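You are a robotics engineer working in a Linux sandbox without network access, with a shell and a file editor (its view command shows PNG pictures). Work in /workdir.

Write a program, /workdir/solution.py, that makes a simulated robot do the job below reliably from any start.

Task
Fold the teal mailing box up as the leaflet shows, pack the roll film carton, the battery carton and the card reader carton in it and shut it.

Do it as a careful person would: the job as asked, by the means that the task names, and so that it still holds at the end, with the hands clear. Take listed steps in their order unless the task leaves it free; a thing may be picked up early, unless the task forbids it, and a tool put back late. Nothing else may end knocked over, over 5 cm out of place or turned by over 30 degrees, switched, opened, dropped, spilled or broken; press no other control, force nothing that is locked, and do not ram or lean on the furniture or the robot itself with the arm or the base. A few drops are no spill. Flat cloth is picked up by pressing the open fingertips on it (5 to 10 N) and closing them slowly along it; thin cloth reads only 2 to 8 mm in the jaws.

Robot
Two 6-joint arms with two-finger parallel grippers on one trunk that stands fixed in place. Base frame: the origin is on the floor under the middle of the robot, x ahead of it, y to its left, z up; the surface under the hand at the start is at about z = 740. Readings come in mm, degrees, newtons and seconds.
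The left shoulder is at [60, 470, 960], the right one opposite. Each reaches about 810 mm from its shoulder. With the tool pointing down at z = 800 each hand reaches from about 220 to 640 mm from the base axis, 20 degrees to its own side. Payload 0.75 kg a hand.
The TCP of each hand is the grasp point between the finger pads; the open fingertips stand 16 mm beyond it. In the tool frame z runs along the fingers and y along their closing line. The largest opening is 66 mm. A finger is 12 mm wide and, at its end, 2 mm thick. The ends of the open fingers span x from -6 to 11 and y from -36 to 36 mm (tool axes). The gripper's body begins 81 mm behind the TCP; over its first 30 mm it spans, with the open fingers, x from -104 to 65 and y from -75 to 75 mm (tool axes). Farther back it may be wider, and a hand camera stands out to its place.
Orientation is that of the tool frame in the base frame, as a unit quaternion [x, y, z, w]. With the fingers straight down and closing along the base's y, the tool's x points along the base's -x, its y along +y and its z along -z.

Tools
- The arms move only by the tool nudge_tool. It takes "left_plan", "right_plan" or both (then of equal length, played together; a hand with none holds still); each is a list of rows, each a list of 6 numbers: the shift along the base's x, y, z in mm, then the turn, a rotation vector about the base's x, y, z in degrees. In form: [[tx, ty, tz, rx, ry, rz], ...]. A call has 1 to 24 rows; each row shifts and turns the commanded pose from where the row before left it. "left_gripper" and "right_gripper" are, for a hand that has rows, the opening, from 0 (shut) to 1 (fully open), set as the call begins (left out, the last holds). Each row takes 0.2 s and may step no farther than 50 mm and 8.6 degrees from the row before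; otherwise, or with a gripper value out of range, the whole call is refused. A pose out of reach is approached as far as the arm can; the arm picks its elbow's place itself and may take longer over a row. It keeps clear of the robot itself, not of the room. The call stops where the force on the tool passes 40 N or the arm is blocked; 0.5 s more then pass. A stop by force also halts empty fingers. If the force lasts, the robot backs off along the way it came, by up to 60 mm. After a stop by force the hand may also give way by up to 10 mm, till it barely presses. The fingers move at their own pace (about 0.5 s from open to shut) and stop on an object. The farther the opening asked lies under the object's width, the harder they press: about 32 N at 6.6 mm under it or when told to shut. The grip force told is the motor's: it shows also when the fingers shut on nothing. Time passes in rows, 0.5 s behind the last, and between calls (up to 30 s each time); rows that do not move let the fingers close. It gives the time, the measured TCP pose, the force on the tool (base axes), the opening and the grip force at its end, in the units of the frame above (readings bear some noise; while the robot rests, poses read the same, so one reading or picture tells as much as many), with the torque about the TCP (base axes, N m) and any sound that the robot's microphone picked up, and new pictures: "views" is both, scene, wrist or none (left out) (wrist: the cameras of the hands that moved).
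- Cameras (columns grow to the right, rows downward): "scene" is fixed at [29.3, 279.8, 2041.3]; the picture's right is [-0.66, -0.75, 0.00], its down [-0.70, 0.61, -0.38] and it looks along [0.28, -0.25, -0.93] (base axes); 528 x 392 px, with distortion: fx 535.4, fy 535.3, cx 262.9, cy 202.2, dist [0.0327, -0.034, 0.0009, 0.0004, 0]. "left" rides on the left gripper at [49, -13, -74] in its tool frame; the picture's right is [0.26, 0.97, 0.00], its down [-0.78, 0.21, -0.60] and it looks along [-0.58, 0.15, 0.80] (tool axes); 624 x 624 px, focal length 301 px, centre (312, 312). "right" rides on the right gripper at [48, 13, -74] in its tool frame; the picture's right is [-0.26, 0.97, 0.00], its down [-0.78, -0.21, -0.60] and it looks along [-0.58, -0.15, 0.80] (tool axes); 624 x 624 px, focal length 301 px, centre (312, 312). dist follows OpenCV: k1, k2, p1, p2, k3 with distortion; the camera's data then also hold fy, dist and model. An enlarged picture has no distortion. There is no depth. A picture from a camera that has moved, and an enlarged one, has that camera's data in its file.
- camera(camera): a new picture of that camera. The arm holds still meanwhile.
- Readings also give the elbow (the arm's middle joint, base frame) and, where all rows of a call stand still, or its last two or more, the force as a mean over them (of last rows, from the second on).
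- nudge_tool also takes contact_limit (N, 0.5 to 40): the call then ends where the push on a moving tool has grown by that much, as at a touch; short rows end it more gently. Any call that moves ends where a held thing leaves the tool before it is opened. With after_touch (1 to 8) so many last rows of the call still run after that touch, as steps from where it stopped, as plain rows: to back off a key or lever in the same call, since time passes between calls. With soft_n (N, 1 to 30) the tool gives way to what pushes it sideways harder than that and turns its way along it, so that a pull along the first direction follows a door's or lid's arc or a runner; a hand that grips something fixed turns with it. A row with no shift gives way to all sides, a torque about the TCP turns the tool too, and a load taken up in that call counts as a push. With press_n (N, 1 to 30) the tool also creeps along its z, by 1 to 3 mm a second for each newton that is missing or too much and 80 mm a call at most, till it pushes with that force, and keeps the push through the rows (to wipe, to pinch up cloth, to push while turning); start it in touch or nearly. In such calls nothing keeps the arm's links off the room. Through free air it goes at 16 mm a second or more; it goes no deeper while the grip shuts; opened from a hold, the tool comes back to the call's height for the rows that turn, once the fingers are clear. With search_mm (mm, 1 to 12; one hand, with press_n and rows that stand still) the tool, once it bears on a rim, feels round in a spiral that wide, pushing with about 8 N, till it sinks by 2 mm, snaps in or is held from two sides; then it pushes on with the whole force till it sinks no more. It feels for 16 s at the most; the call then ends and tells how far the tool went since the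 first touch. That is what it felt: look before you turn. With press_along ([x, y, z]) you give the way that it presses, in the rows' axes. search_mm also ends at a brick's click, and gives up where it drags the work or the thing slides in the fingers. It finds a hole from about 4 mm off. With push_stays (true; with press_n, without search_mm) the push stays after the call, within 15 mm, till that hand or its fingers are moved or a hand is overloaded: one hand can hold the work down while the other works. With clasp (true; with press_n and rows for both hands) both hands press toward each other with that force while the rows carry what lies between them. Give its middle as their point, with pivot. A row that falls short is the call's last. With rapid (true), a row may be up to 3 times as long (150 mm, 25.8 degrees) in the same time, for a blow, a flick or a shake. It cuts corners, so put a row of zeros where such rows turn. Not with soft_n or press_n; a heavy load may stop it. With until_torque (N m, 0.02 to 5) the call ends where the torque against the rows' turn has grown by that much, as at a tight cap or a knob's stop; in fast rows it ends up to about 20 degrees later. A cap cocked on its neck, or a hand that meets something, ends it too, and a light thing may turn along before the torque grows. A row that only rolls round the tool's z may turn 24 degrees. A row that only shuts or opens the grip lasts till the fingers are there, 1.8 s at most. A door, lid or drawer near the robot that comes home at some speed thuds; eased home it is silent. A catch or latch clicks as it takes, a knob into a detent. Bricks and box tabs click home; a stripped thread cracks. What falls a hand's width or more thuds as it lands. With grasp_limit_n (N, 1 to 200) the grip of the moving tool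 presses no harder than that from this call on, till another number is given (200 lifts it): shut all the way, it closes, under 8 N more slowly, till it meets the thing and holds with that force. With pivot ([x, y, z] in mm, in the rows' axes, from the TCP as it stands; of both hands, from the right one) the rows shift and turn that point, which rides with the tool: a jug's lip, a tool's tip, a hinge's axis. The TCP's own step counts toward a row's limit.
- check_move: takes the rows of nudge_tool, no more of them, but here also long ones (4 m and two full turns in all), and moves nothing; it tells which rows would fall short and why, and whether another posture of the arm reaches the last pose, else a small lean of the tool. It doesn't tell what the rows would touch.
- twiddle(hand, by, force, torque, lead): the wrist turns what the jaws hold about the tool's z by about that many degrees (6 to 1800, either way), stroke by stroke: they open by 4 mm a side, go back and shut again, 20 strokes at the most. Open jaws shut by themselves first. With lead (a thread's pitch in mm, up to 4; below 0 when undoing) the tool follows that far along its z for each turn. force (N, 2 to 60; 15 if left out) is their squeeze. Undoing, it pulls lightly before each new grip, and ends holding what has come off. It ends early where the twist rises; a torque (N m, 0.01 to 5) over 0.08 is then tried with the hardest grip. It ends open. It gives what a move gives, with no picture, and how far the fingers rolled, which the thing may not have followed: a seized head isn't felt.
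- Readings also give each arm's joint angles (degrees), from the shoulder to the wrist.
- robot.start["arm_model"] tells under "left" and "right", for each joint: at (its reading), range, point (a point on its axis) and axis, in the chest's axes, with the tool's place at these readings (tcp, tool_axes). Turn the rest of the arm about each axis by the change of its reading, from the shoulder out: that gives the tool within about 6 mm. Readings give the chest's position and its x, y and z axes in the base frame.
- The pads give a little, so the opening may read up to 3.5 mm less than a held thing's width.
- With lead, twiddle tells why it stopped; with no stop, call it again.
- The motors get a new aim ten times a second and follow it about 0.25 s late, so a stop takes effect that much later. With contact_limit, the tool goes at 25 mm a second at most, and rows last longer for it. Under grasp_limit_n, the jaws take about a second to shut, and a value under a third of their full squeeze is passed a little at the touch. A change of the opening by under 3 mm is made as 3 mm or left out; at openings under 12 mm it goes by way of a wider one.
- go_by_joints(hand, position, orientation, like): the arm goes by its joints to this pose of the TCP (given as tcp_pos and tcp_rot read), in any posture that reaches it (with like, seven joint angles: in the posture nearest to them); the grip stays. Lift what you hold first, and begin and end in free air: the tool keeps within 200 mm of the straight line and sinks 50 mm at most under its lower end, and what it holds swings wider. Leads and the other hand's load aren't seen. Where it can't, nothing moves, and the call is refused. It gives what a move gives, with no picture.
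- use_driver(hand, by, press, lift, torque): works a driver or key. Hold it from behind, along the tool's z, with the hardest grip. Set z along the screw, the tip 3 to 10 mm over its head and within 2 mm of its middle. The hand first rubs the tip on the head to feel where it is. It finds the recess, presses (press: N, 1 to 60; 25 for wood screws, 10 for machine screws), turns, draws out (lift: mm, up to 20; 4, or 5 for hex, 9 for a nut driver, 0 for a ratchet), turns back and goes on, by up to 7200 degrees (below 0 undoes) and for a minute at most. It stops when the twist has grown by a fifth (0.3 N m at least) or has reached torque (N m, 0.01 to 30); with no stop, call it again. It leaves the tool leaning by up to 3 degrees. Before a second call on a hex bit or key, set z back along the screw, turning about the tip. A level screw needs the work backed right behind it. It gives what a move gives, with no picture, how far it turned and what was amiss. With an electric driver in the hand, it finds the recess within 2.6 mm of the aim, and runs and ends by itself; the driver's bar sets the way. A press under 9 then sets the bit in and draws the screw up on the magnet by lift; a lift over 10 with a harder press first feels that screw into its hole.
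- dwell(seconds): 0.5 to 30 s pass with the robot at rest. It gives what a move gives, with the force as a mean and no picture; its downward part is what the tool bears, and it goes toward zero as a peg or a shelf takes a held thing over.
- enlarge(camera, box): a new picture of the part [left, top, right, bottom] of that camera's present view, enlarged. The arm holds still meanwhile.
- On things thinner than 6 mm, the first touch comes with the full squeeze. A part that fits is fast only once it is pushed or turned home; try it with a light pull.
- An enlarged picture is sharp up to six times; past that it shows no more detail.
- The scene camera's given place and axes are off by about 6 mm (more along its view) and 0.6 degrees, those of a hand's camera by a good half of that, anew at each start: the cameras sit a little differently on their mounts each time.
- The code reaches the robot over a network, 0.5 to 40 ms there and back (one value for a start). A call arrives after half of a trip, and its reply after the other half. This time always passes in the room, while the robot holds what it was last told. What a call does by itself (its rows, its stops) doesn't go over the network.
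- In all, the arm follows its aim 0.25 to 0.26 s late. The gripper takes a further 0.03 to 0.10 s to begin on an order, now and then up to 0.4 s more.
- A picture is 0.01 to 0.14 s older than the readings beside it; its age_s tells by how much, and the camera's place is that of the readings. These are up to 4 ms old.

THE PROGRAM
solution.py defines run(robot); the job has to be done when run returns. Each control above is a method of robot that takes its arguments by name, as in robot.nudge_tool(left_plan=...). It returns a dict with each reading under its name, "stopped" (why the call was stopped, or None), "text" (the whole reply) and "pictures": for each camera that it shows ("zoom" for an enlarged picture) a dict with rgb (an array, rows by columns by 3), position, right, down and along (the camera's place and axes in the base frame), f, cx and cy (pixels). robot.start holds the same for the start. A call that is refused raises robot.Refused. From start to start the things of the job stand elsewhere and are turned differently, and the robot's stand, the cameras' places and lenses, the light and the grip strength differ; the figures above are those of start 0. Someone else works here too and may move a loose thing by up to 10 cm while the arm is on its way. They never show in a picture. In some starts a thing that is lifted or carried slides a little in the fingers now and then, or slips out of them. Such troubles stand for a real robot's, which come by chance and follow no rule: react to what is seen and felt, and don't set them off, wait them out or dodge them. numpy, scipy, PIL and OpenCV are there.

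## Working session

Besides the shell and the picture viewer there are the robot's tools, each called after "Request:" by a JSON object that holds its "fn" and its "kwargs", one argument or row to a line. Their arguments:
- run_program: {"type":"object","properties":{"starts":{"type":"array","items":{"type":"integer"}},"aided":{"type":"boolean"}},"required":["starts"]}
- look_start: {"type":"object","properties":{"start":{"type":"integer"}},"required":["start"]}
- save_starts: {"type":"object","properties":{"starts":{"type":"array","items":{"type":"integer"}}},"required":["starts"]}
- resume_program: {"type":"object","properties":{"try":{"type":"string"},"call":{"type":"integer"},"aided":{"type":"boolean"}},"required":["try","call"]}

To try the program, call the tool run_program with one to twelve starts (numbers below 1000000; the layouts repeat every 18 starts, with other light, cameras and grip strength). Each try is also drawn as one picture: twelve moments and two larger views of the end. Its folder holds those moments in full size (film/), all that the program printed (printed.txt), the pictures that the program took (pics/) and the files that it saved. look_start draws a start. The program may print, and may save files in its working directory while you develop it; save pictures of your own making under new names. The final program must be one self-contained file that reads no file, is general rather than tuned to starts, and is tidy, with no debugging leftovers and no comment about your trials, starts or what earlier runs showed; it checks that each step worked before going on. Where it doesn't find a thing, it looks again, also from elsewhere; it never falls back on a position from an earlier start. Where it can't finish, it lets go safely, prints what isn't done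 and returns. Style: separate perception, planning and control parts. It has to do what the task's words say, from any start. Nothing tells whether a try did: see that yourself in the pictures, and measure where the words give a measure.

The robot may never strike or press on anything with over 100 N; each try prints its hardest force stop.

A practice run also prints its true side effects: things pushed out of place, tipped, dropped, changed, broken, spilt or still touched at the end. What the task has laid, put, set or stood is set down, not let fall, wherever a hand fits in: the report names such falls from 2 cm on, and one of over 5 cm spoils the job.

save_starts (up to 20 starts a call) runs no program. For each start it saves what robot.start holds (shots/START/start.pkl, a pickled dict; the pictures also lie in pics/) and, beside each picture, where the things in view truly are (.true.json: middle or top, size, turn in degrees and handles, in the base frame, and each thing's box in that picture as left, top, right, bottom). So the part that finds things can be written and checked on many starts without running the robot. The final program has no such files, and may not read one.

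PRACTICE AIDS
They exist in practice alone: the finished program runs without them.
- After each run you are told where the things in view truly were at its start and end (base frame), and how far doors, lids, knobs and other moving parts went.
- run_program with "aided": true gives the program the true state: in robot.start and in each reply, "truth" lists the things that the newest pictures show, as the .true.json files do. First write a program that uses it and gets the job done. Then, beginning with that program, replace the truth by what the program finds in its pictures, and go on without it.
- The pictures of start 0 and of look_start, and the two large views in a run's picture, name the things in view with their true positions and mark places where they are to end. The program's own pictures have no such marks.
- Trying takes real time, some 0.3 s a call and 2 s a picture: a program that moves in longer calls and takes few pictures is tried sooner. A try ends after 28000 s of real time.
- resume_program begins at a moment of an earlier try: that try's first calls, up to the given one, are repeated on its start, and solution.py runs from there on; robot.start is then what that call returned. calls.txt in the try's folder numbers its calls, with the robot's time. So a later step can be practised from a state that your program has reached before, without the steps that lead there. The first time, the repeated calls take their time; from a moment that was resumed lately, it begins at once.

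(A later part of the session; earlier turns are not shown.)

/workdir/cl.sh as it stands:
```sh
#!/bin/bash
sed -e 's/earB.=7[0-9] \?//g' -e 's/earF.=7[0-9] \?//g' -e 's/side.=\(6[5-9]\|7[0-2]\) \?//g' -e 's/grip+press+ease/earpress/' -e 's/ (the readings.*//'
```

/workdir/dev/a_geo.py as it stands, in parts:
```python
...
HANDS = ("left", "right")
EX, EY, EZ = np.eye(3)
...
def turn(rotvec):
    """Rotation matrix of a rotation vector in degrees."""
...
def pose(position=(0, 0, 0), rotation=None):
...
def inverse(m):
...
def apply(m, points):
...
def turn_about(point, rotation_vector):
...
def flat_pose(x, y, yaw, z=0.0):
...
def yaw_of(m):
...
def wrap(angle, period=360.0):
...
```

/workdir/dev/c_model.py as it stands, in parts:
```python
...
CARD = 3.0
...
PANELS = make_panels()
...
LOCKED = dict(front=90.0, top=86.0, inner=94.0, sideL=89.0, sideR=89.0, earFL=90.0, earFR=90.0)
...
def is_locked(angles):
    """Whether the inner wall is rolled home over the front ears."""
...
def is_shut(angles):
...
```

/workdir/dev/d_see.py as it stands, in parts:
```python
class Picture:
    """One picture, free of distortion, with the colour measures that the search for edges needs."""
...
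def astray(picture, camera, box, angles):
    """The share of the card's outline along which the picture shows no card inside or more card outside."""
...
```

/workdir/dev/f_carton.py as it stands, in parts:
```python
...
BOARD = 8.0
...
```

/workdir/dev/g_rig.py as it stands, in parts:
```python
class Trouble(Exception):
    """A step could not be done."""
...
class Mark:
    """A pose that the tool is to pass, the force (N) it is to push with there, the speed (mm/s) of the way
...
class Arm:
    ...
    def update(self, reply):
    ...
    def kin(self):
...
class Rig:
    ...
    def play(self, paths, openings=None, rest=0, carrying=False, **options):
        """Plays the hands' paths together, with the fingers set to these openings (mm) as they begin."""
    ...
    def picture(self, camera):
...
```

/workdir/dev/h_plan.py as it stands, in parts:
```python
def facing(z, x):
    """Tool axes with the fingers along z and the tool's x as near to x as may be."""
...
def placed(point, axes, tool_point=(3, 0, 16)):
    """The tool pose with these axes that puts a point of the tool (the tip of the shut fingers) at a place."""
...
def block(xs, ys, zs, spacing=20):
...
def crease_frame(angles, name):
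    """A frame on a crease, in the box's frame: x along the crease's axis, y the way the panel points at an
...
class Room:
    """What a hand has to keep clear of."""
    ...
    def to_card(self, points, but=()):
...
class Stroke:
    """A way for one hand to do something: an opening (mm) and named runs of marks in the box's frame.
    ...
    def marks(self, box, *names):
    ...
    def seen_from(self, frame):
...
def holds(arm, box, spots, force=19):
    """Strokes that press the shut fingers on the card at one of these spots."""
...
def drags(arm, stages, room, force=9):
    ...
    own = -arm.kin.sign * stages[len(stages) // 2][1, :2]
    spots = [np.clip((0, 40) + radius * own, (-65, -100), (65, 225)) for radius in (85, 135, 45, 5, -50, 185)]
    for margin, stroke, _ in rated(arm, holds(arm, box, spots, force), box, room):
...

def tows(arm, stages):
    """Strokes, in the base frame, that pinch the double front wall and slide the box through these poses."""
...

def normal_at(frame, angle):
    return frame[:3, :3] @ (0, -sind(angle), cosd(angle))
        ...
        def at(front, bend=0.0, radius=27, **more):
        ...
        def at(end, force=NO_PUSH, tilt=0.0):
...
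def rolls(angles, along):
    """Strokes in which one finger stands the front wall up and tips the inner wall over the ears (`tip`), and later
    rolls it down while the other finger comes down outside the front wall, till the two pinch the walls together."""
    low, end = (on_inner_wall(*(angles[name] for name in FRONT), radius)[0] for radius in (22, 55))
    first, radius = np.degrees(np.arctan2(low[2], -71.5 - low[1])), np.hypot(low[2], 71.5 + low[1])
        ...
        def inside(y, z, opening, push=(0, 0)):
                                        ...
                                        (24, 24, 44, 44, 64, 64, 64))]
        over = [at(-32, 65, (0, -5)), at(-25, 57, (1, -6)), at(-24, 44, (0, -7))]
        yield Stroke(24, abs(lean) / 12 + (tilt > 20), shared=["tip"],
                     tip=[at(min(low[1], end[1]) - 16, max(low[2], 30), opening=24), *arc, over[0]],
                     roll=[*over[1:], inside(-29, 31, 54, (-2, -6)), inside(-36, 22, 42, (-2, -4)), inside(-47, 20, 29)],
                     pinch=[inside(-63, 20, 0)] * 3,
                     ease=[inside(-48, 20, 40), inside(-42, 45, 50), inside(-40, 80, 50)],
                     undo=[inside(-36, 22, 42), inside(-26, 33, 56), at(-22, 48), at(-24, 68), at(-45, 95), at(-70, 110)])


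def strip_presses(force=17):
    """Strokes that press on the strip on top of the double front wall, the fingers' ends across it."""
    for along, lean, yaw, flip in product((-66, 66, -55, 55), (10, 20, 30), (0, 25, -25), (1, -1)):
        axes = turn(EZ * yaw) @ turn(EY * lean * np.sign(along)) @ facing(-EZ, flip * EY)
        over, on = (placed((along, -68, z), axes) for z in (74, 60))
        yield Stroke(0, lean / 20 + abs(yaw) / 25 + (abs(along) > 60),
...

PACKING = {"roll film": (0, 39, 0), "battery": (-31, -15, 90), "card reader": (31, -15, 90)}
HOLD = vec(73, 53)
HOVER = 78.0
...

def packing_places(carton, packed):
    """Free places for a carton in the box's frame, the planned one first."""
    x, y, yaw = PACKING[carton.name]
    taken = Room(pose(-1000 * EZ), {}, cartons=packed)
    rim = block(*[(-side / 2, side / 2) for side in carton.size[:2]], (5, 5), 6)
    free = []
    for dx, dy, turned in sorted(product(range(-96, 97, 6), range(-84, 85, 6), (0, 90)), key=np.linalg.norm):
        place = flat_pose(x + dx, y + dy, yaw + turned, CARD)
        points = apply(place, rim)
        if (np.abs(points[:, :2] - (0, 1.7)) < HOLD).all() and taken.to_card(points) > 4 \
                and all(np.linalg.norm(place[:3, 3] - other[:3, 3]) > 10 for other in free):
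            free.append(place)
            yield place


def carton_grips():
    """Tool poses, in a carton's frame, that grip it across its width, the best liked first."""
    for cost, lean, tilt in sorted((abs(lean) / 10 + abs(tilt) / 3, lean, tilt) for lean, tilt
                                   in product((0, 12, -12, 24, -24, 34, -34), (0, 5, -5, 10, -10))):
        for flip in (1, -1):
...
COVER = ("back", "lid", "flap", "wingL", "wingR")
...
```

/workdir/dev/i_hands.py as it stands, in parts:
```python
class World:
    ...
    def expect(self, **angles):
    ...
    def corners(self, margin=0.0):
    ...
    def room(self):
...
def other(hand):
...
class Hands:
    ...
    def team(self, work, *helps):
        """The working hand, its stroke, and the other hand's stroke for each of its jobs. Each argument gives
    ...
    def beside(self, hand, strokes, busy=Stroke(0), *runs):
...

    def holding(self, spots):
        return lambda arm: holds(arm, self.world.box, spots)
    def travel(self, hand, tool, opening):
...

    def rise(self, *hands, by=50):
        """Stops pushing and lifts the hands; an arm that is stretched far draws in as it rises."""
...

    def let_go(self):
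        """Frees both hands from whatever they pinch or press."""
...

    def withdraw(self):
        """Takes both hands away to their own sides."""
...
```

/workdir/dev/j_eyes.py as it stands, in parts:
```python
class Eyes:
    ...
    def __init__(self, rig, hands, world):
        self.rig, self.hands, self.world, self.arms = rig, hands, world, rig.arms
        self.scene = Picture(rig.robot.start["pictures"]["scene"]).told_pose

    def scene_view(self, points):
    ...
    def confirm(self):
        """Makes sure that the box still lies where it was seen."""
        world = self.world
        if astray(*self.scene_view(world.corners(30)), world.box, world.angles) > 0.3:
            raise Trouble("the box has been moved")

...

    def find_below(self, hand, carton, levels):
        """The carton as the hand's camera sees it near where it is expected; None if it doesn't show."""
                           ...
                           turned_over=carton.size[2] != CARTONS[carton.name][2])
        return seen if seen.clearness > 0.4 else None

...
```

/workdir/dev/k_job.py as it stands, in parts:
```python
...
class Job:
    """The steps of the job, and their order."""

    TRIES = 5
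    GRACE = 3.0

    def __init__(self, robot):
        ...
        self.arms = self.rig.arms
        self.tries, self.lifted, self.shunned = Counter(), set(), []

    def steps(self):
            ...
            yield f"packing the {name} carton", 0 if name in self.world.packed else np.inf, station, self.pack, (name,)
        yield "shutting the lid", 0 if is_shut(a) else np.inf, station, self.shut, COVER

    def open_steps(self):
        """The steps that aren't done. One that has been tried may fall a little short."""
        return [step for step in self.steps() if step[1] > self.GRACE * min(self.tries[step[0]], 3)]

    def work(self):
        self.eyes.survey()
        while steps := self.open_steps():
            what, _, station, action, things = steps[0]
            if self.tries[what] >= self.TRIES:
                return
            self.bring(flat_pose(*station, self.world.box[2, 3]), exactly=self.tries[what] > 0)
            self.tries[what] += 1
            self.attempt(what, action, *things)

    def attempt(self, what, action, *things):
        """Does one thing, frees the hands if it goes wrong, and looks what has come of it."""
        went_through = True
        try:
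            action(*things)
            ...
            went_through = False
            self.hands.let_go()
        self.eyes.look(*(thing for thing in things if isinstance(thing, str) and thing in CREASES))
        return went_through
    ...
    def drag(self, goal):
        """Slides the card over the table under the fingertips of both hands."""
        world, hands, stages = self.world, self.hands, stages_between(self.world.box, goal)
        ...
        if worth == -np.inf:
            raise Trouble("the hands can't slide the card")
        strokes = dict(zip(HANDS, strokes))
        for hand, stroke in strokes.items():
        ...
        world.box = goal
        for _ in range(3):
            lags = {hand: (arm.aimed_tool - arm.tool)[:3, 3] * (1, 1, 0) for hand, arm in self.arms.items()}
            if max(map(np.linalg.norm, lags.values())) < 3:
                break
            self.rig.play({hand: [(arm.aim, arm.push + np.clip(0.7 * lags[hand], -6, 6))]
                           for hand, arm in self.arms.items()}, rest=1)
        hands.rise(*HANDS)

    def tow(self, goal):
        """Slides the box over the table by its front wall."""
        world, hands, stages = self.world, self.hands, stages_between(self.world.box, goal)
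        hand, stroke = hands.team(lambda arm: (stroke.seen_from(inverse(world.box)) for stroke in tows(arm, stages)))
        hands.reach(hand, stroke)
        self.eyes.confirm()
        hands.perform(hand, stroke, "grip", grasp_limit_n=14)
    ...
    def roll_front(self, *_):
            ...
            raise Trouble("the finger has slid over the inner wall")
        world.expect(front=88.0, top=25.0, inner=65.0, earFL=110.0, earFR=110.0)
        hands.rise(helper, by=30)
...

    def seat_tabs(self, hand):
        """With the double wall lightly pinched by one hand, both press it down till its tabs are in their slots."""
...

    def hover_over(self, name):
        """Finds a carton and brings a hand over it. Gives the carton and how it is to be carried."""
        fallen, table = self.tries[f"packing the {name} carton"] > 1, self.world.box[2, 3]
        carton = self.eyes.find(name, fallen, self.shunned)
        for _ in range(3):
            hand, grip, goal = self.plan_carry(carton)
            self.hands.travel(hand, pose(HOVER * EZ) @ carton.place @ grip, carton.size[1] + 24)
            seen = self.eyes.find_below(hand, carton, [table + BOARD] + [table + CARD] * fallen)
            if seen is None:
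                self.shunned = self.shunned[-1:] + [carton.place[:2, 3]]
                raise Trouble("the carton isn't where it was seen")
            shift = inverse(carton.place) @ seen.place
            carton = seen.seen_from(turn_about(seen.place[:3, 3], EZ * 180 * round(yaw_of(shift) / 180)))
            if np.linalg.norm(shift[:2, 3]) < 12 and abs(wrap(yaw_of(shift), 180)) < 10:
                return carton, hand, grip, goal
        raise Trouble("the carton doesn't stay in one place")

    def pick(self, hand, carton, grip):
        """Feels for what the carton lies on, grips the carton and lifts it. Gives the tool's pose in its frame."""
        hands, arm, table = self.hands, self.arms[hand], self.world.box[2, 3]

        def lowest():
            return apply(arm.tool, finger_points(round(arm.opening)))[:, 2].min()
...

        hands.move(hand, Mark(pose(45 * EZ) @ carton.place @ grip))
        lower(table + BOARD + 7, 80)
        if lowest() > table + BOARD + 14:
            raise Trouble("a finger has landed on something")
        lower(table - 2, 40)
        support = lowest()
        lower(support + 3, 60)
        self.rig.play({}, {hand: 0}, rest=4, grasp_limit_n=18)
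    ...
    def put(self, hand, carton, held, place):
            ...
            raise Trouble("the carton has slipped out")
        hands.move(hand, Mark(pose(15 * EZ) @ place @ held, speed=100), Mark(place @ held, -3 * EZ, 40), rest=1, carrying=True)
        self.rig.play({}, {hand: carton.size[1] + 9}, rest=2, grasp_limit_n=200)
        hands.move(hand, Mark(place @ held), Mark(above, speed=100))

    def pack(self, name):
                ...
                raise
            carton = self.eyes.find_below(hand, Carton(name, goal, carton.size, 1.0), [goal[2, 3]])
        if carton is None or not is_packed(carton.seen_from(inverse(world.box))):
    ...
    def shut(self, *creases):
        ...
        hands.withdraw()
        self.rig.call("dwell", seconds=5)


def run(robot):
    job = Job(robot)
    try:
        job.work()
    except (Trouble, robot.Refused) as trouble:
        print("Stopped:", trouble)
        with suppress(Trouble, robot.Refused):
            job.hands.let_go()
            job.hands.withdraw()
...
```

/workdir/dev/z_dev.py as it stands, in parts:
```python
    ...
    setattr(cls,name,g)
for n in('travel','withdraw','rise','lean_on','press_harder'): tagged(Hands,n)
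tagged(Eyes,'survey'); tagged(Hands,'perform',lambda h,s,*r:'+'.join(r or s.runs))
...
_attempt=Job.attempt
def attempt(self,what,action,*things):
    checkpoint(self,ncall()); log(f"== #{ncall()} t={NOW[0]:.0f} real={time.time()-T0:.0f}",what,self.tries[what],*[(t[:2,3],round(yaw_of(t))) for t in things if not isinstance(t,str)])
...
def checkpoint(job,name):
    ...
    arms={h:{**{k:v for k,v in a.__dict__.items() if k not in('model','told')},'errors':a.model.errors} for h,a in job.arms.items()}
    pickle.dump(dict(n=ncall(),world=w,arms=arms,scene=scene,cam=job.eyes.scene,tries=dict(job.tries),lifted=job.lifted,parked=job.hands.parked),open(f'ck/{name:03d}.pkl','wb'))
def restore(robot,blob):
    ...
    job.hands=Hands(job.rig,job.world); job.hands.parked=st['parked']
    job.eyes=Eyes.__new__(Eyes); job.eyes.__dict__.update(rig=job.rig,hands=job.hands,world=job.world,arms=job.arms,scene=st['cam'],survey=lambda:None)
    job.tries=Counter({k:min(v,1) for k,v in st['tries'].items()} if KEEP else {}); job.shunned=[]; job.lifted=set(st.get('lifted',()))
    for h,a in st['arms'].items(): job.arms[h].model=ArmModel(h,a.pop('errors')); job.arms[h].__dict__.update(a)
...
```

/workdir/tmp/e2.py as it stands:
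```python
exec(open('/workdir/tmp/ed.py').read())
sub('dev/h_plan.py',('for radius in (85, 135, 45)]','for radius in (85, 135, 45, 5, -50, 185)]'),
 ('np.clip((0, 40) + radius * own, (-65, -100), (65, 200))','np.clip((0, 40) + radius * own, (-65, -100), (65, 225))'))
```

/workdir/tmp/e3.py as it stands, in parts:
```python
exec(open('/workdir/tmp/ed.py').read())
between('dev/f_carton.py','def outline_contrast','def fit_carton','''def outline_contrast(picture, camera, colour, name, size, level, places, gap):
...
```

```bash
cd /workdir && python3 - <<'E'
import glob,re,collections
W=collections.defaultdict(list); N=collections.Counter(); 
for f in glob.glob('runs/05[34]_*/log.txt'):
    for blk in open(f).read().split('\n== ')[1:]:
        m=re.match(r'#\d+ t=\d+ real=\d+ ([a-z ]+) (\d)',blk); w=[float(x) for x in re.findall(r'worth ([-\d.]+)',blk)]
        if w and m[2] in '01': W[m[1]].append(max(w))
        if m[2] in '12': N[m[1],m[2]]+=1
for k,v in W.items(): print(f'{k:34s}',N[k,'1'],N[k,'2'],' '.join('%.0f'%x for x in sorted(v)[:14]))
E
grep -h -A0 -E 'lifting the inner wall 1' -A14 runs/05[34]_*/log.txt | grep -E ' (lift|back|fit) ' | ./cl.sh | sed -e 's/F\[[^]]*\]//' -e 's/T [0-9 -]*//' | cut -c1-130 | awk '/fit/ || / lift /'
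```

```text
lifting the right side wall        14 4 16 16 16 16 16 16 16 16 16 16 16 16 16 16
folding the right side wall        14 0 4 6 7 8 8 8 9 10 10 10 10 10 10 11
lifting the left side wall         14 1 11 11 11 12 12 12 13 15 16 16 16 16 16
folding the left side wall         14 0 -3 -2 -2 -2 -1 -1 -0 -0 -0 -0 0 -0 0 0
folding the left front ear         14 3 10 10 10 10 11 11 11 11 11 11 11 11 11 11
folding the left back ear          14 0 2 3 3 4 4 5 5 6 6 6 7 7 8 8
standing the left side wall        12 2 8 10 10 10 10 10 10 10 10 10 11 11
folding the right front ear        14 0 5 5 5 6 7 8 8 8 8 8 9 9 9 9
folding the right back ear         14 0 2 7 9 10 10 12 13 13 13 13 13 13 13 13
lifting the inner wall             14 2 6 8 8 8 8 8 8 8 8 8 9 9 10 10
creasing the inner wall            14 1 12 12 12 12 12 12 12 12 12 12 12 12 12 12
raising the front wall             14 1 4 4 5 5 5 5 5 5 5 5 6 6 6 6
locking the inner wall             14 6 4 4 5 5 6 6 6 7 7 7 7 7 8
standing the right side wall       13 1 13 13 13 13 13 13 13 13 13 13 13 13 14
sliding the box                    0 0 13 13 14 14 14 14 14 16 16 16 16 16 16 16
lifting the right wing             7 2 11 11 12 13 13 13 14
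folding the right wing             7 2 9 9 9 10 10 11 12
lifting the left wing              5 5 15 15 15 15 16
folding the left wing              5 2 8 8 8 9 9
lifting the lid flap               5 2 16 16 16 16 16
folding the lid flap               5 0 9 11 12 12 14
squaring the right back ear        5 0 2 3 3 4 4
squaring the left back ear         5 0 3 3 3 3 4
raising the back wall              5 0 10 10 10 11 11
shutting the lid                   2 1 8 15
  #190 lift L[1 -147 23] e[0 1 2]  o12.6 inner=16 
  #194 fit 0.89 as 0.02 box [320.4 176. ] 2.0 inner=16 sideL=74 | 
  #203 fit 0.90 as 0.01 box [311.6 115.7] -6.1 inner=16 sideL=74 | 
  #216 lift L[-1 -147 25] e[1 0 3]  o21.6 inner=17 
  #221 fit 0.93 as 0.02 box [320.6 175.4] 0.9 inner=19 | 
  #235 fit 0.94 as 0.01 box [311.2 116.5] -7.1 inner=19 | 
  #224 lift L[-2 -148 26] e[0 -1 4]  o16.1 inner=17 
  #228 fit 0.92 as 0.01 box [321.1 176.3] 0.0 inner=20 | 
  #241 fit 0.91 as 0.01 box [310.9 118.4] -6.1 inner=20 | 
  #306 lift L[0 -148 23] e[0 -0 3]  o27.1 inner=16 
  #310 fit 0.90 as 0.03 box [321.8 174.3] 1.3 inner=16 | 
  #319 fit 0.89 as 0.02 box [313.7 112.5] -8.0 inner=16 | 
  #190 lift L[-2 -148 27] e[1 -1 5]  o24.7 inner=18 
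  #194 fit 0.88 as 0.02 box [317.9 176.1] 1.5 inner=20 sideL=74 | 
  #203 fit 0.88 as 0.01 box [310.7 114.1] -7.2 front=-2 inner=20 sideL=74 | 
  #192 lift L[0 -147 26] e[0 1 6]  o37.0 inner=40 top=6
  #196 fit 0.86 as 0.01 box [317.9 175.3] 1.9 inner=19 | 
  #205 fit 0.87 as 0.01 box [311.7 112.2] -7.6 inner=19 | 
  #175 lift L[1 -147 22] e[1 -2 3]  o34.2 inner=13 
  #179 fit 0.86 as 0.02 box [310.8 179.7] 1.4 inner=16 sideL=74 | 
  #191 fit 0.84 as 0.01 box [314.9 173.7] 1.3 inner=16 sideL=74 | 
  #186 lift L[-1 -142 28] e[2 0 6]  o22.8 inner=18 
  #191 fit 0.92 as 0.02 box [319.5 185.7] 0.3 front=2 top=8 | 
  #200 fit 0.88 as 0.02 box [319.3 114.1] -8.5 front=2 top=8 | 
  #183 lift L[-0 -142 24] e[2 1 3]  o21.0 inner=17 sideL=64 
  #187 fit 0.86 as 0.01 box [324.8 179. ] 1.6 inner=18 | sideL=64 
  #199 fit 0.88 as 0.01 box [322.6 113.3] -10.0 inner=17 | 
  #175 lift L[-0 -144 25] e[2 -1 3]  o24.4 inner=17 
  #179 fit 0.93 as 0.01 box [324.5 181.2] 1.2 inner=17 | 
  #189 fit 0.93 as 0.02 box [321.  114.5] -9.0 inner=16 | 
  #200 lift L[-2 -142 28] e[1 1 7]  o34.8 inner=39 top=6
  #204 fit 0.87 as 0.01 box [317.7 186.8] -0.0 inner=19 sideL=74 | 
  #213 fit 0.85 as 0.02 box [315.2 112.8] -7.1 front=-2 inner=19 sideL=74 | 
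  #257 lift L[-3 -141 24] e[0 1 2]  o28.5 inner=16 
  #261 fit 0.91 as 0.02 box [321.6 185.3] 2.7 inner=16 earBL=92 | 
  #273 fit 0.90 as 0.01 box [320.4 118.6] -6.1 inner=17 earBL=92 | 
  #224 lift L[-2 -146 25] e[0 -3 3]  o17.2 inner=17 
  #228 fit 0.92 as 0.02 box [315.1 180.9] 0.7 inner=18 | 
  #238 fit 0.91 as 0.02 box [320.7 116.2] -8.5 inner=18 | 
  #156 lift L[14 -145 26] e[-1 -2 5]  o37.8 inner=40 sideL=64 top=6
  #160 fit 0.85 as 0.02 box [323.  179.7] 0.9 inner=18 | 
  #169 fit 0.92 as 0.02 box [321.8 112.8] -9.0 inner=18 | 
```

```bash
cd /workdir && cat > tmp/e4.py <<'E'
exec(open('/workdir/tmp/ed.py').read())
P='dev/h_plan.py'
sub(P,('for radius in (85, 135, 45, 5, -50, 185)]','for radius in (85, 135, 45, 5)]'),
 ('''        over = [at(-32, 65, (0, -5)), at(-25, 57, (1, -6)), at(-24, 44, (0, -7))]
''',''),
 ('''*arc, over[0]],
                     roll=[*over[1:], inside(-29, 31, 54, (-2, -6)), inside(-36, 22, 42, (-2, -4)), inside(-47, 20, 29)],
                     pinch=[inside(-63, 20, 0)] * 3,
''','''*arc,
                          at(-33, 65, (0, -5)), at(-41, 64, (-2, -5))],
                     roll=[at(-25, 57, (1, -6)), at(-24, 44, (0, -7)), inside(-29, 31, 54, (-2, -6)),
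                           inside(-36, 22, 42, (-2, -4))],
                     pinch=[inside(-47, 20, 29)] * 2 + [inside(-63, 20, 0)] * 3,
'''),
 ('''    """Strokes in which one finger stands the front wall up and tips the inner wall over the ears (`tip`), and later
    rolls it down while the other finger comes down outside the front wall, till the two pinch the walls together."""''',
  '''    """Strokes in which one finger stands the front wall up and tips the inner wall over the ears (`tip`), and later
    rolls it down while the other finger comes down outside the front wall, till the two pinch the walls together.
    The tipping ends with a step back: a front wall that leans in would be in the way of the side walls."""'''),
 ('''def strip_presses(force=17):''','''def strip_presses(places=(-66, 66, -55, 55), across=-68, force=17):'''),
 ('''product((-66, 66, -55, 55), (10, 20, 30), (0, 25, -25), (1, -1))''','''product(places, (10, 20, 30), (0, 25, -25), (1, -1))'''),
 ('''placed((along, -68, z), axes) for z in (74, 60))''','''placed((along, across, z), axes) for z in (74, 60))'''),
)
between(P,'def tows(','def normal_at','''def tows(arm, stages, angles):
    """Strokes, in the base frame, that pinch a standing wall and slide the box through these poses."""
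    locked = is_locked(angles)
    walls = ["front"] if locked else [name for name in ("sideL", "sideR") if angles[name] > 45]
    for name, along, lean, tilt, flip in product(walls, (0, -30, 30), (0, 14, -14, 28, -28), (0, 6), (1, -1)):
        wall = crease_frame({}, name) @ pose(rotation=turn(EX * (90 if locked else angles[name])))
        axes = turn(EX * -tilt) @ turn(EZ * lean) @ facing(-EY, flip * EX)
        over, on = (wall @ placed((along, height, 3.5 * locked), axes) for height in (74, 37))
        yield Stroke(36, abs(along) / 30 + abs(lean) / 14 + tilt / 3 + 5 * (arm.kin.sign * stages[0][1, 1] < 0),
                     moves=PANELS,
                     grip=[Mark(stages[0] @ over), Mark(stages[0] @ on)] + [Mark(stages[0] @ on, opening=0)] * 5,
                     slide=[Mark(stage @ on, speed=100) for stage in stages],
                     ease=[Mark(stages[-1] @ on, opening=36)] * 2 + [Mark(stages[-1] @ over, opening=36)])


''')
between(P,'def packing_places(','def carton_grips','''def packing_places(carton, packed):
    """Free places for a carton in the box's frame: first those near the planned one that leave the most room."""
    x, y, yaw = PACKING[carton.name]
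    taken = Room(pose(-1000 * EZ), {}, cartons=packed)
    rim = block(*[(-side / 2, side / 2) for side in carton.size[:2]], (5, 5), 6)
    free, chosen = [], []
    for dx, dy, turned in product(range(-96, 97, 4), range(-84, 85, 2), (0, 90)):
        place = flat_pose(x + dx, y + dy, yaw + turned, CARD)
        points = apply(place, rim)
        spare = (HOLD + 2.5 - np.abs(points[:, :2] - (0, 1.7))).min()
        if spare > 1 and (spare := min(spare, taken.to_card(points), 4.5)) > 1:
            free.append((np.linalg.norm((dx, dy, turned / 3)) - 8 * spare, place))
    for _, place in sorted(free, key=lambda choice: choice[0]):
        if all(np.linalg.norm(place[:3, 3] - other[:3, 3]) > 7 for other in chosen):
            chosen.append(place)
            yield place


''')
sub(P,('"roll film": (0, 39, 0)','"roll film": (0, 39.5, 0)'))
sub('dev/i_hands.py',('''    def rise(self, *hands, by=50):''','''    def settle(self, *hands, within=2.0, **options):
        """Pushes against the joints' friction till the hands are, seen from above, where they are aimed."""
        for _ in range(3):
            lags = {hand: (self.arms[hand].aimed_tool - self.arms[hand].tool)[:3, 3] * (1, 1, 0) for hand in hands}
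            if max(map(np.linalg.norm, lags.values())) < within:
                return
            self.rig.play({hand: [(self.arms[hand].aim, self.arms[hand].push + np.clip(0.7 * lag, -6, 6))]
                           for hand, lag in lags.items()}, rest=1, **options)

    def rise(self, *hands, by=50):'''))
sub('dev/j_eyes.py',('''        self.scene = Picture(rig.robot.start["pictures"]["scene"]).told_pose
''','''        self.scene, self.doubted = Picture(rig.robot.start["pictures"]["scene"]).told_pose, None
'''),
('''        """Makes sure that the box still lies where it was seen."""
        world = self.world
        if astray(*self.scene_view(world.corners(30)), world.box, world.angles) > 0.3:
''','''        """Makes sure that the box still lies where it was seen. If the same doubt has just been settled by a look
        with the hands away, it came from the hands in the picture."""
        world, doubted, self.doubted = self.world, self.doubted, None
        if doubted is not None and np.abs(doubted - world.corners()).max() < 5:
            return
        if astray(*self.scene_view(world.corners(30)), world.box, world.angles) > 0.3:
            self.doubted = world.corners()
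'''),
('def find_below(self, hand, carton, levels):','def find_below(self, hand, carton, levels, least=0.4):'),
('return seen if seen.clearness > 0.4 else None','return seen if seen.clearness > least else None'))
sub('dev/z_dev.py',("scene=st['cam'],survey","scene=st['cam'],doubted=None,survey"),("job.lifted=set(st.get('lifted',()))","job.lifted=set(st.get('lifted',())); job.passed=set(st.get('passed',()))"),("lifted=job.lifted,","lifted=job.lifted,passed=job.passed,"),
 ("'lean_on','press_harder')","'lean_on','press_harder','settle')"))
J='dev/k_job.py'
sub(J,('''    GRACE = 3.0
''','''    DETOURS = ((0, 0, 0), (0, 0, 0), (6, -10, -4), (-5, 8, 4), (0, 0, 0))
'''),
('self.tries, self.lifted, self.shunned = Counter(), set(), []','self.tries, self.passed, self.lifted, self.shunned = Counter(), set(), set(), []'),
('''        yield "shutting the lid", 0 if is_shut(a) else np.inf, station, self.shut, COVER
''','''        yield "shutting the lid", 0 if is_shut(a) else np.inf, station, self.shut, COVER
        yield "pressing the front wall home", 1, station, self.press_home, ()
'''))
between(J,'    def open_steps(self):','    def attempt(','''    def open_steps(self):
        """The steps that aren't done. One that has been tried may fall a little short, and one that has been left
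        behind is taken up again only if it has come far undone."""
        return [step for step in self.steps() if step[1] > (15 if step[0] in self.passed else 3 * min(self.tries[step[0]], 3))]

    def work(self):
        self.eyes.survey()
        while steps := self.open_steps():
            what, _, station, action, things = steps[0]
            self.passed.update(takewhile(lambda name: name != what, (step[0] for step in self.steps())))
            self.passed.discard(what)
            if self.tries[what] >= len(self.DETOURS):
                return
            self.bring(flat_pose(*np.add(station, self.DETOURS[self.tries[what]]), self.world.box[2, 3]), self.tries[what] > 0)
            self.tries[what] += 1
            self.attempt(what, action, *things)

''')
sub(J,('''    TRIES = 5
    DETOURS = ((0, 0, 0), (0, 0, 0), (6, -10, -4), (-5, 8, 4), (0, 0, 0))
''','''    DETOURS = ((0, 0, 0), (0, 0, 0), (6, -10, -4), (-5, 8, 4), (0, 0, 0), (0, -15, 0))
'''),
('''    """The steps of the job, and their order."""
''','''    """The steps of the job, and their order. A step is tried once for each of the detours, with the box that far
    (x, y, yaw) from its usual place."""
'''),
('''        """Slides the card over the table under the fingertips of both hands."""''','''        """Slides the card over the table under the fingertips of both hands, if both can get at it."""'''),
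('''            raise Trouble("the hands can't slide the card")
''','''            return self.tow(goal)
'''),
('''        for _ in range(3):
            lags = {hand: (arm.aimed_tool - arm.tool)[:3, 3] * (1, 1, 0) for hand, arm in self.arms.items()}
            if max(map(np.linalg.norm, lags.values())) < 3:
                break
            self.rig.play({hand: [(arm.aim, arm.push + np.clip(0.7 * lags[hand], -6, 6))]
                           for hand, arm in self.arms.items()}, rest=1)
''','''        hands.settle(*HANDS, within=3.0)
'''),
('''"""Slides the box over the table by its front wall."""''','''"""Slides the box over the table by one of its walls."""'''),
('''        hand, stroke = hands.team(lambda arm: (stroke.seen_from(inverse(world.box)) for stroke in tows(arm, stages)))
''','''        hand, stroke = hands.team(
            lambda arm: (stroke.seen_from(inverse(world.box)) for stroke in tows(arm, stages, world.angles)))
'''))
between(J,'        world.expect(front=88.0, top=25.0','    def seat_tabs','''        world.expect(front=85.0, top=8.0, inner=75.0, earFL=105.0, earFR=105.0)
        try:
            self.trap_ears(helper, presses)
            holdings = holds(self.arms[helper], world.box, spots + [(0, 100)])
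            self.hold(helper, hands.beside(helper, holdings, stroke, "roll", "pinch"), first=False)
            self.roll_down(hand, stroke)
            hands.rise(helper, by=30)
            self.seat_tabs(hand)
        except Trouble:
            self.unroll(hand, stroke)
            raise
        hands.rise(helper, by=30)
        hands.perform(hand, stroke, "ease")
        world.expect(**LOCKED)
        hands.rise(*HANDS)

    def trap_ears(self, hand, presses):
        """Stands each side wall upright by its back ear, which takes its front ear under the inner wall."""
        hands = self.hands
        hands.rise(hand, by=30)
        for press, side in zip(presses, "LR"):
            hands.reach(hand, press)
            hands.perform(hand, press)
            self.world.expect(**{"side" + side: 80.0, "earF" + side: 90.0})
            hands.rise(hand, by=30)

    def roll_down(self, hand, stroke):
        for mark in stroke.marks(self.world.box, "roll"):
            self.hands.move(hand, mark, openings={hand: mark.opening}, rest=1)
        if (self.arms[hand].tool - self.arms[hand].aimed_tool)[2, 3] > 29:
            raise Trouble("an ear is in the inner wall's way")
        self.hands.perform(hand, stroke, "pinch")
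        self.world.expect(front=90.0, top=50.0, inner=115.0, sideL=88.0, sideR=88.0)

    def unroll(self, hand, stroke):
        """Lets the inner wall spring open again. The other hand stays if it holds the card down."""
        hands, helper = self.hands, other(hand)
        if apply(self.arms[helper].tool, (3, 0, 16))[2] > self.world.box[2, 3] + 12:
            hands.let_go(helper)
        else:
            hands.lean_on(helper, -15 * EZ)
        hands.perform(hand, stroke, "undo" if apply(self.arms[hand].tool, (3, 0, 16))[2] < self.world.box[2, 3] + 45 else "back",
                      grasp_limit_n=200)
        self.world.expect(front=54.0, top=10.0, inner=60.0, sideL=71.0, sideR=71.0, earFL=76.0, earFR=76.0)

''')
between(J,'    def hover_over(','    def pick(','''    def hover_over(self, name):
        """Finds a carton and brings a hand close over it. Gives the carton and how it is to be carried."""
        fallen, table = self.tries[f"packing the {name} carton"] > 1, self.world.box[2, 3]
        carton = self.eyes.find(name, fallen, self.shunned)
        for _ in range(4):
            hand, grip, goal = self.plan_carry(carton)
            self.hands.travel(hand, pose(HOVER * EZ) @ carton.place @ grip, carton.size[1] + 24)
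            for height in (HOVER, 42):
                self.hands.move(hand, Mark(pose(height * EZ) @ carton.place @ grip, speed=60), rest=1)
                seen = self.eyes.find_below(hand, carton, [table + BOARD] + [table + CARD] * fallen)
                if seen is None:
                    self.shunned = self.shunned[-1:] + [carton.place[:2, 3]]
                    raise Trouble("the carton isn't where it was seen")
                shift = inverse(carton.place) @ seen.place
                carton = seen.seen_from(turn_about(seen.place[:3, 3], EZ * 180 * round(yaw_of(shift) / 180)))
                if np.linalg.norm(shift[:2, 3]) > height / 7 or abs(wrap(yaw_of(shift), 180)) > 10:
                    break
            else:
                return carton, hand, grip, goal
        raise Trouble("the carton doesn't stay in one place")

''')
sub(J,('''        hands.move(hand, Mark(pose(45 * EZ) @ carton.place @ grip))
        lower(table + BOARD + 7, 80)
        if lowest() > table + BOARD + 14:
            raise Trouble("a finger has landed on something")
        lower(table - 2, 40)
        support = lowest()
''','''        hands.move(hand, Mark(pose(38 * EZ) @ carton.place @ grip))
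        for level, speed, highest in ((table + BOARD + 4, 80, 16), (table - 2, 40, 12)):
            lower(level, speed)
            if lowest() > table + BOARD + highest:
                raise Trouble("a finger has landed on something")
        support = lowest()
'''),
('''        hands.move(hand, Mark(pose(15 * EZ) @ place @ held, speed=100), Mark(place @ held, -3 * EZ, 40), rest=1, carrying=True)
''','''        hands.move(hand, Mark(pose(15 * EZ) @ place @ held, speed=100), Mark(pose(5 * EZ) @ place @ held, speed=40),
                   rest=1, carrying=True)
        hands.settle(hand, within=1.5, carrying=True)
        hands.move(hand, Mark(place @ held, arm.push - 2 * EZ, 30), rest=1, carrying=True)
'''),
('''        hands.move(hand, Mark(place @ held), Mark(above, speed=100))''','''        hands.move(hand, Mark(pose(25 * EZ) @ place @ held, speed=80), Mark(above, speed=100))'''),
('1.0), [goal[2, 3]])','1.0), [goal[2, 3]], 0.3)'),
('''        self.rig.call("dwell", seconds=5)
''','''        self.rig.call("dwell", seconds=5)

    def press_home(self):
        """Presses once more on the double front wall, which rises a little in its slots as time goes by."""
        hands = self.hands
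        hand, stroke = hands.team(lambda arm: strip_presses((-20, 20), -66))
        self.hold(hand, stroke)
        hands.press_harder(hand, reading=34)
        hands.lean_on(hand, self.arms[hand].push @ self.world.box[:3, :3], rest=6)
        hands.rise(hand)
'''))
sub(P,('''                     undo=[inside(-36, 22, 42), inside(-26, 33, 56), at(-22, 48), at(-24, 68), at(-45, 95), at(-70, 110)])''',
'''                     undo=[inside(-36, 22, 42), inside(-26, 33, 56), at(-22, 48)],
                     back=[at(-26, 68), at(-45, 95), at(-70, 110)])'''))
sub(J,('''        hands.perform(hand, stroke, "undo" if apply(self.arms[hand].tool, (3, 0, 16))[2] < self.world.box[2, 3] + 45 else "back",
                      grasp_limit_n=200)
''','''        hands.perform(hand, stroke, *["undo"] * (hands.height(hand) < 45), "back", grasp_limit_n=200)
'''),('if apply(self.arms[helper].tool, (3, 0, 16))[2] > self.world.box[2, 3] + 12:','if hands.height(helper) > 12:'),
('''            self.hands.let_go()
        self.eyes''','''            self.hands.let_go(*HANDS)
        self.eyes'''),('job.hands.let_go()','job.hands.let_go(*HANDS)'))
between('dev/i_hands.py','    def let_go(','    def withdraw','''    def let_go(self, *hands):
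        """Frees the hands from whatever they pinch or press."""
        openings = {hand: self.arms[hand].opening + 22 for hand in hands if self.arms[hand].pinching}
        if openings:
            self.rig.play({}, openings, rest=2, grasp_limit_n=200)
        self.rise(*hands, by=60)

''')
sub('dev/i_hands.py',('''    def holding(self, spots):''','''    def height(self, hand):
        """How high the fingertips are over the table."""
        return float(apply(self.arms[hand].tool, (3, 0, 16))[2] - self.world.box[2, 3])

    def holding(self, spots):'''))
E
python3 tmp/e4.py; head -16 dev/a_geo.py; cat dry.py
```

```text
import re
from collections import Counter
from contextlib import suppress
from functools import lru_cache
from itertools import groupby, islice, product

import cv2
import numpy as np
from scipy.optimize import least_squares
from scipy.spatial import cKDTree
from scipy.spatial.transform import Rotation

HANDS = ("left", "right")
EX, EY, EZ = np.eye(3)


# dry run of the whole job with a perfect robot and no pictures: python3 dry.py LAYOUT...
import os,sys,json,glob; os.environ['DRY']='1'
os.makedirs('/workdir/tmp/dry'+sys.argv[1],exist_ok=True); os.chdir('/workdir/tmp/dry'+sys.argv[1])
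src=open('/workdir/solution.py').read()
for s in sys.argv[1:]:
    exec(src)
    st=pickle.load(open(f'/workdir/shots/{s}/start.pkl','rb'))
    TT={t['name']:t for t in json.load(open(glob.glob(f'/workdir/shots/{s}/pics/*scene.true.json')[0]))['things']}
    class R:
        start=st
        class Refused(Exception): pass
    N=[0]; T=[0]
    def _call(self,name,**kw):
        for h,a in self.arms.items():
            a.readings=a.wanted if a.wanted is not None else a.readings
            if h+'_gripper' in kw: a.opening=kw[h+'_gripper']*66 or W[0]
        N[0]+=1; T[0]+=0.5+0.2*len(kw.get('left_plan') or kw.get('right_plan') or []); self.reply=dict(stopped=None,text='',pictures={},t=T[0]); return self.reply
    W=[50]
    def survey(self):
        for h in HANDS: self.rig.jump(h,self.hands.parked[h])
        t=TT['teal mailing box']; self.world.box=flat_pose(*t['centre'][:2],t['yaw'],740); self.world.far=max(490,self.world.corners()[:,0].max()-30)
    def find(self,n,*a):
        t=TT[n+' carton']; W[0]=CARTONS[n][1]; return Carton(n,flat_pose(*t['centre'][:2],t['yaw'],748),CARTONS[n],1)
    def look(self,*a): W[0]=50; self.hands.withdraw()
    Eyes.survey=survey; Eyes.look=look; Eyes.confirm=lambda s:None; Eyes.find=find; Eyes.find_below=lambda s,h,c,l:c; Eyes.find_in_hand=lambda s,h,c,g:g
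    exec(os.environ.get('PRE',''))
    run(R()); builtins.print(s,'calls',N[0],'sim s',round(T[0]),'real',round(time.time()-T0),' '.join(l.split()[1] if l.startswith('  worth') else '|'+l.split()[-2][:5] for l in open('log.txt') if l.startswith(('  worth','=='))))
```

```bash
cd /workdir && ls && wc -l dev/*.py && cat mk.sh && cat dry.py && head -30 dev/a_geo.py
```

```text
__pycache__
cl.sh
dev
dry.py
lg.sh
mk.sh
old
pics
runs
shots
solution.py
start0
tile.py
tmp
    85 dev/a_geo.py
    70 dev/b_kin.py
    99 dev/c_model.py
   212 dev/d_see.py
   119 dev/e_find.py
   111 dev/f_carton.py
   218 dev/g_rig.py
   735 dev/h_plan.py
   129 dev/i_hands.py
   135 dev/j_eyes.py
   412 dev/k_job.py
     9 dev/off.py
    18 dev/viz.py
    84 dev/z_dev.py
  2436 total
#!/bin/bash
# usage: mk.sh [extra.py|-] [checkpoint.pkl]   (dev build)
cd /workdir/dev; cat [a-y]_*.py viz.py z_dev.py > ../solution.py
if [ -n "$1" ] && [ "$1" != - ]; then cat "$1" >> ../solution.py; fi
if [ -n "$2" ]; then echo "BLOB='$(base64 -w0 /workdir/runs/$2)'" >> ../solution.py; fi
python3 -m py_compile ../solution.py
# dry run of the whole job with a perfect robot and no pictures: python3 dry.py LAYOUT...
import os,sys,json,glob; os.environ['DRY']='1'
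os.makedirs('/workdir/tmp/dry'+sys.argv[1],exist_ok=True); os.chdir('/workdir/tmp/dry'+sys.argv[1])
src=open('/workdir/solution.py').read()
for s in sys.argv[1:]:
    exec(src)
    st=pickle.load(open(f'/workdir/shots/{s}/start.pkl','rb'))
    TT={t['name']:t for t in json.load(open(glob.glob(f'/workdir/shots/{s}/pics/*scene.true.json')[0]))['things']}
    class R:
        start=st
        class Refused(Exception): pass
    N=[0]; T=[0]
    def _call(self,name,**kw):
        for h,a in self.arms.items():
            a.readings=a.wanted if a.wanted is not None else a.readings
            if h+'_gripper' in kw: a.opening=kw[h+'_gripper']*66 or W[0]
        N[0]+=1; T[0]+=0.5+0.2*len(kw.get('left_plan') or kw.get('right_plan') or []); self.reply=dict(stopped=None,text='',pictures={},t=T[0]); return self.reply
    W=[50]
    def survey(self):
        for h in HANDS: self.rig.jump(h,self.hands.parked[h])
        t=TT['teal mailing box']; self.world.box=flat_pose(*t['centre'][:2],t['yaw'],740); self.world.far=max(490,self.world.corners()[:,0].max()-30)
    def find(self,n,*a):
        t=TT[n+' carton']; W[0]=CARTONS[n][1]; return Carton(n,flat_pose(*t['centre'][:2],t['yaw'],748),CARTONS[n],1)
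    def look(self,*a): W[0]=50; self.hands.withdraw()
    Eyes.survey=survey; Eyes.look=look; Eyes.confirm=lambda s:None; Eyes.find=find; Eyes.find_below=lambda s,h,c,l:c; Eyes.find_in_hand=lambda s,h,c,g:g
    exec(os.environ.get('PRE',''))
    run(R()); builtins.print(s,'calls',N[0],'sim s',round(T[0]),'real',round(time.time()-T0),' '.join(l.split()[1] if l.startswith('  worth') else '|'+l.split()[-2][:5] for l in open('log.txt') if l.startswith(('  worth','=='))))
import re
from collections import Counter
from contextlib import suppress
from functools import lru_cache
from itertools import groupby, islice, product

import cv2
import numpy as np
from scipy.optimize import least_squares
from scipy.spatial import cKDTree
from scipy.spatial.transform import Rotation

HANDS = ("left", "right")
EX, EY, EZ = np.eye(3)


def vec(*values):
    return np.array(values, float)


def unit(v):
    return np.asarray(v, float) / np.linalg.norm(v)


def turn(rotvec):
    """Rotation matrix of a rotation vector in degrees."""
    x, y, z = np.radians(rotvec)
    angle = np.sqrt(x * x + y * y + z * z)
    if angle < 1e-12:
        return np.eye(3)
```

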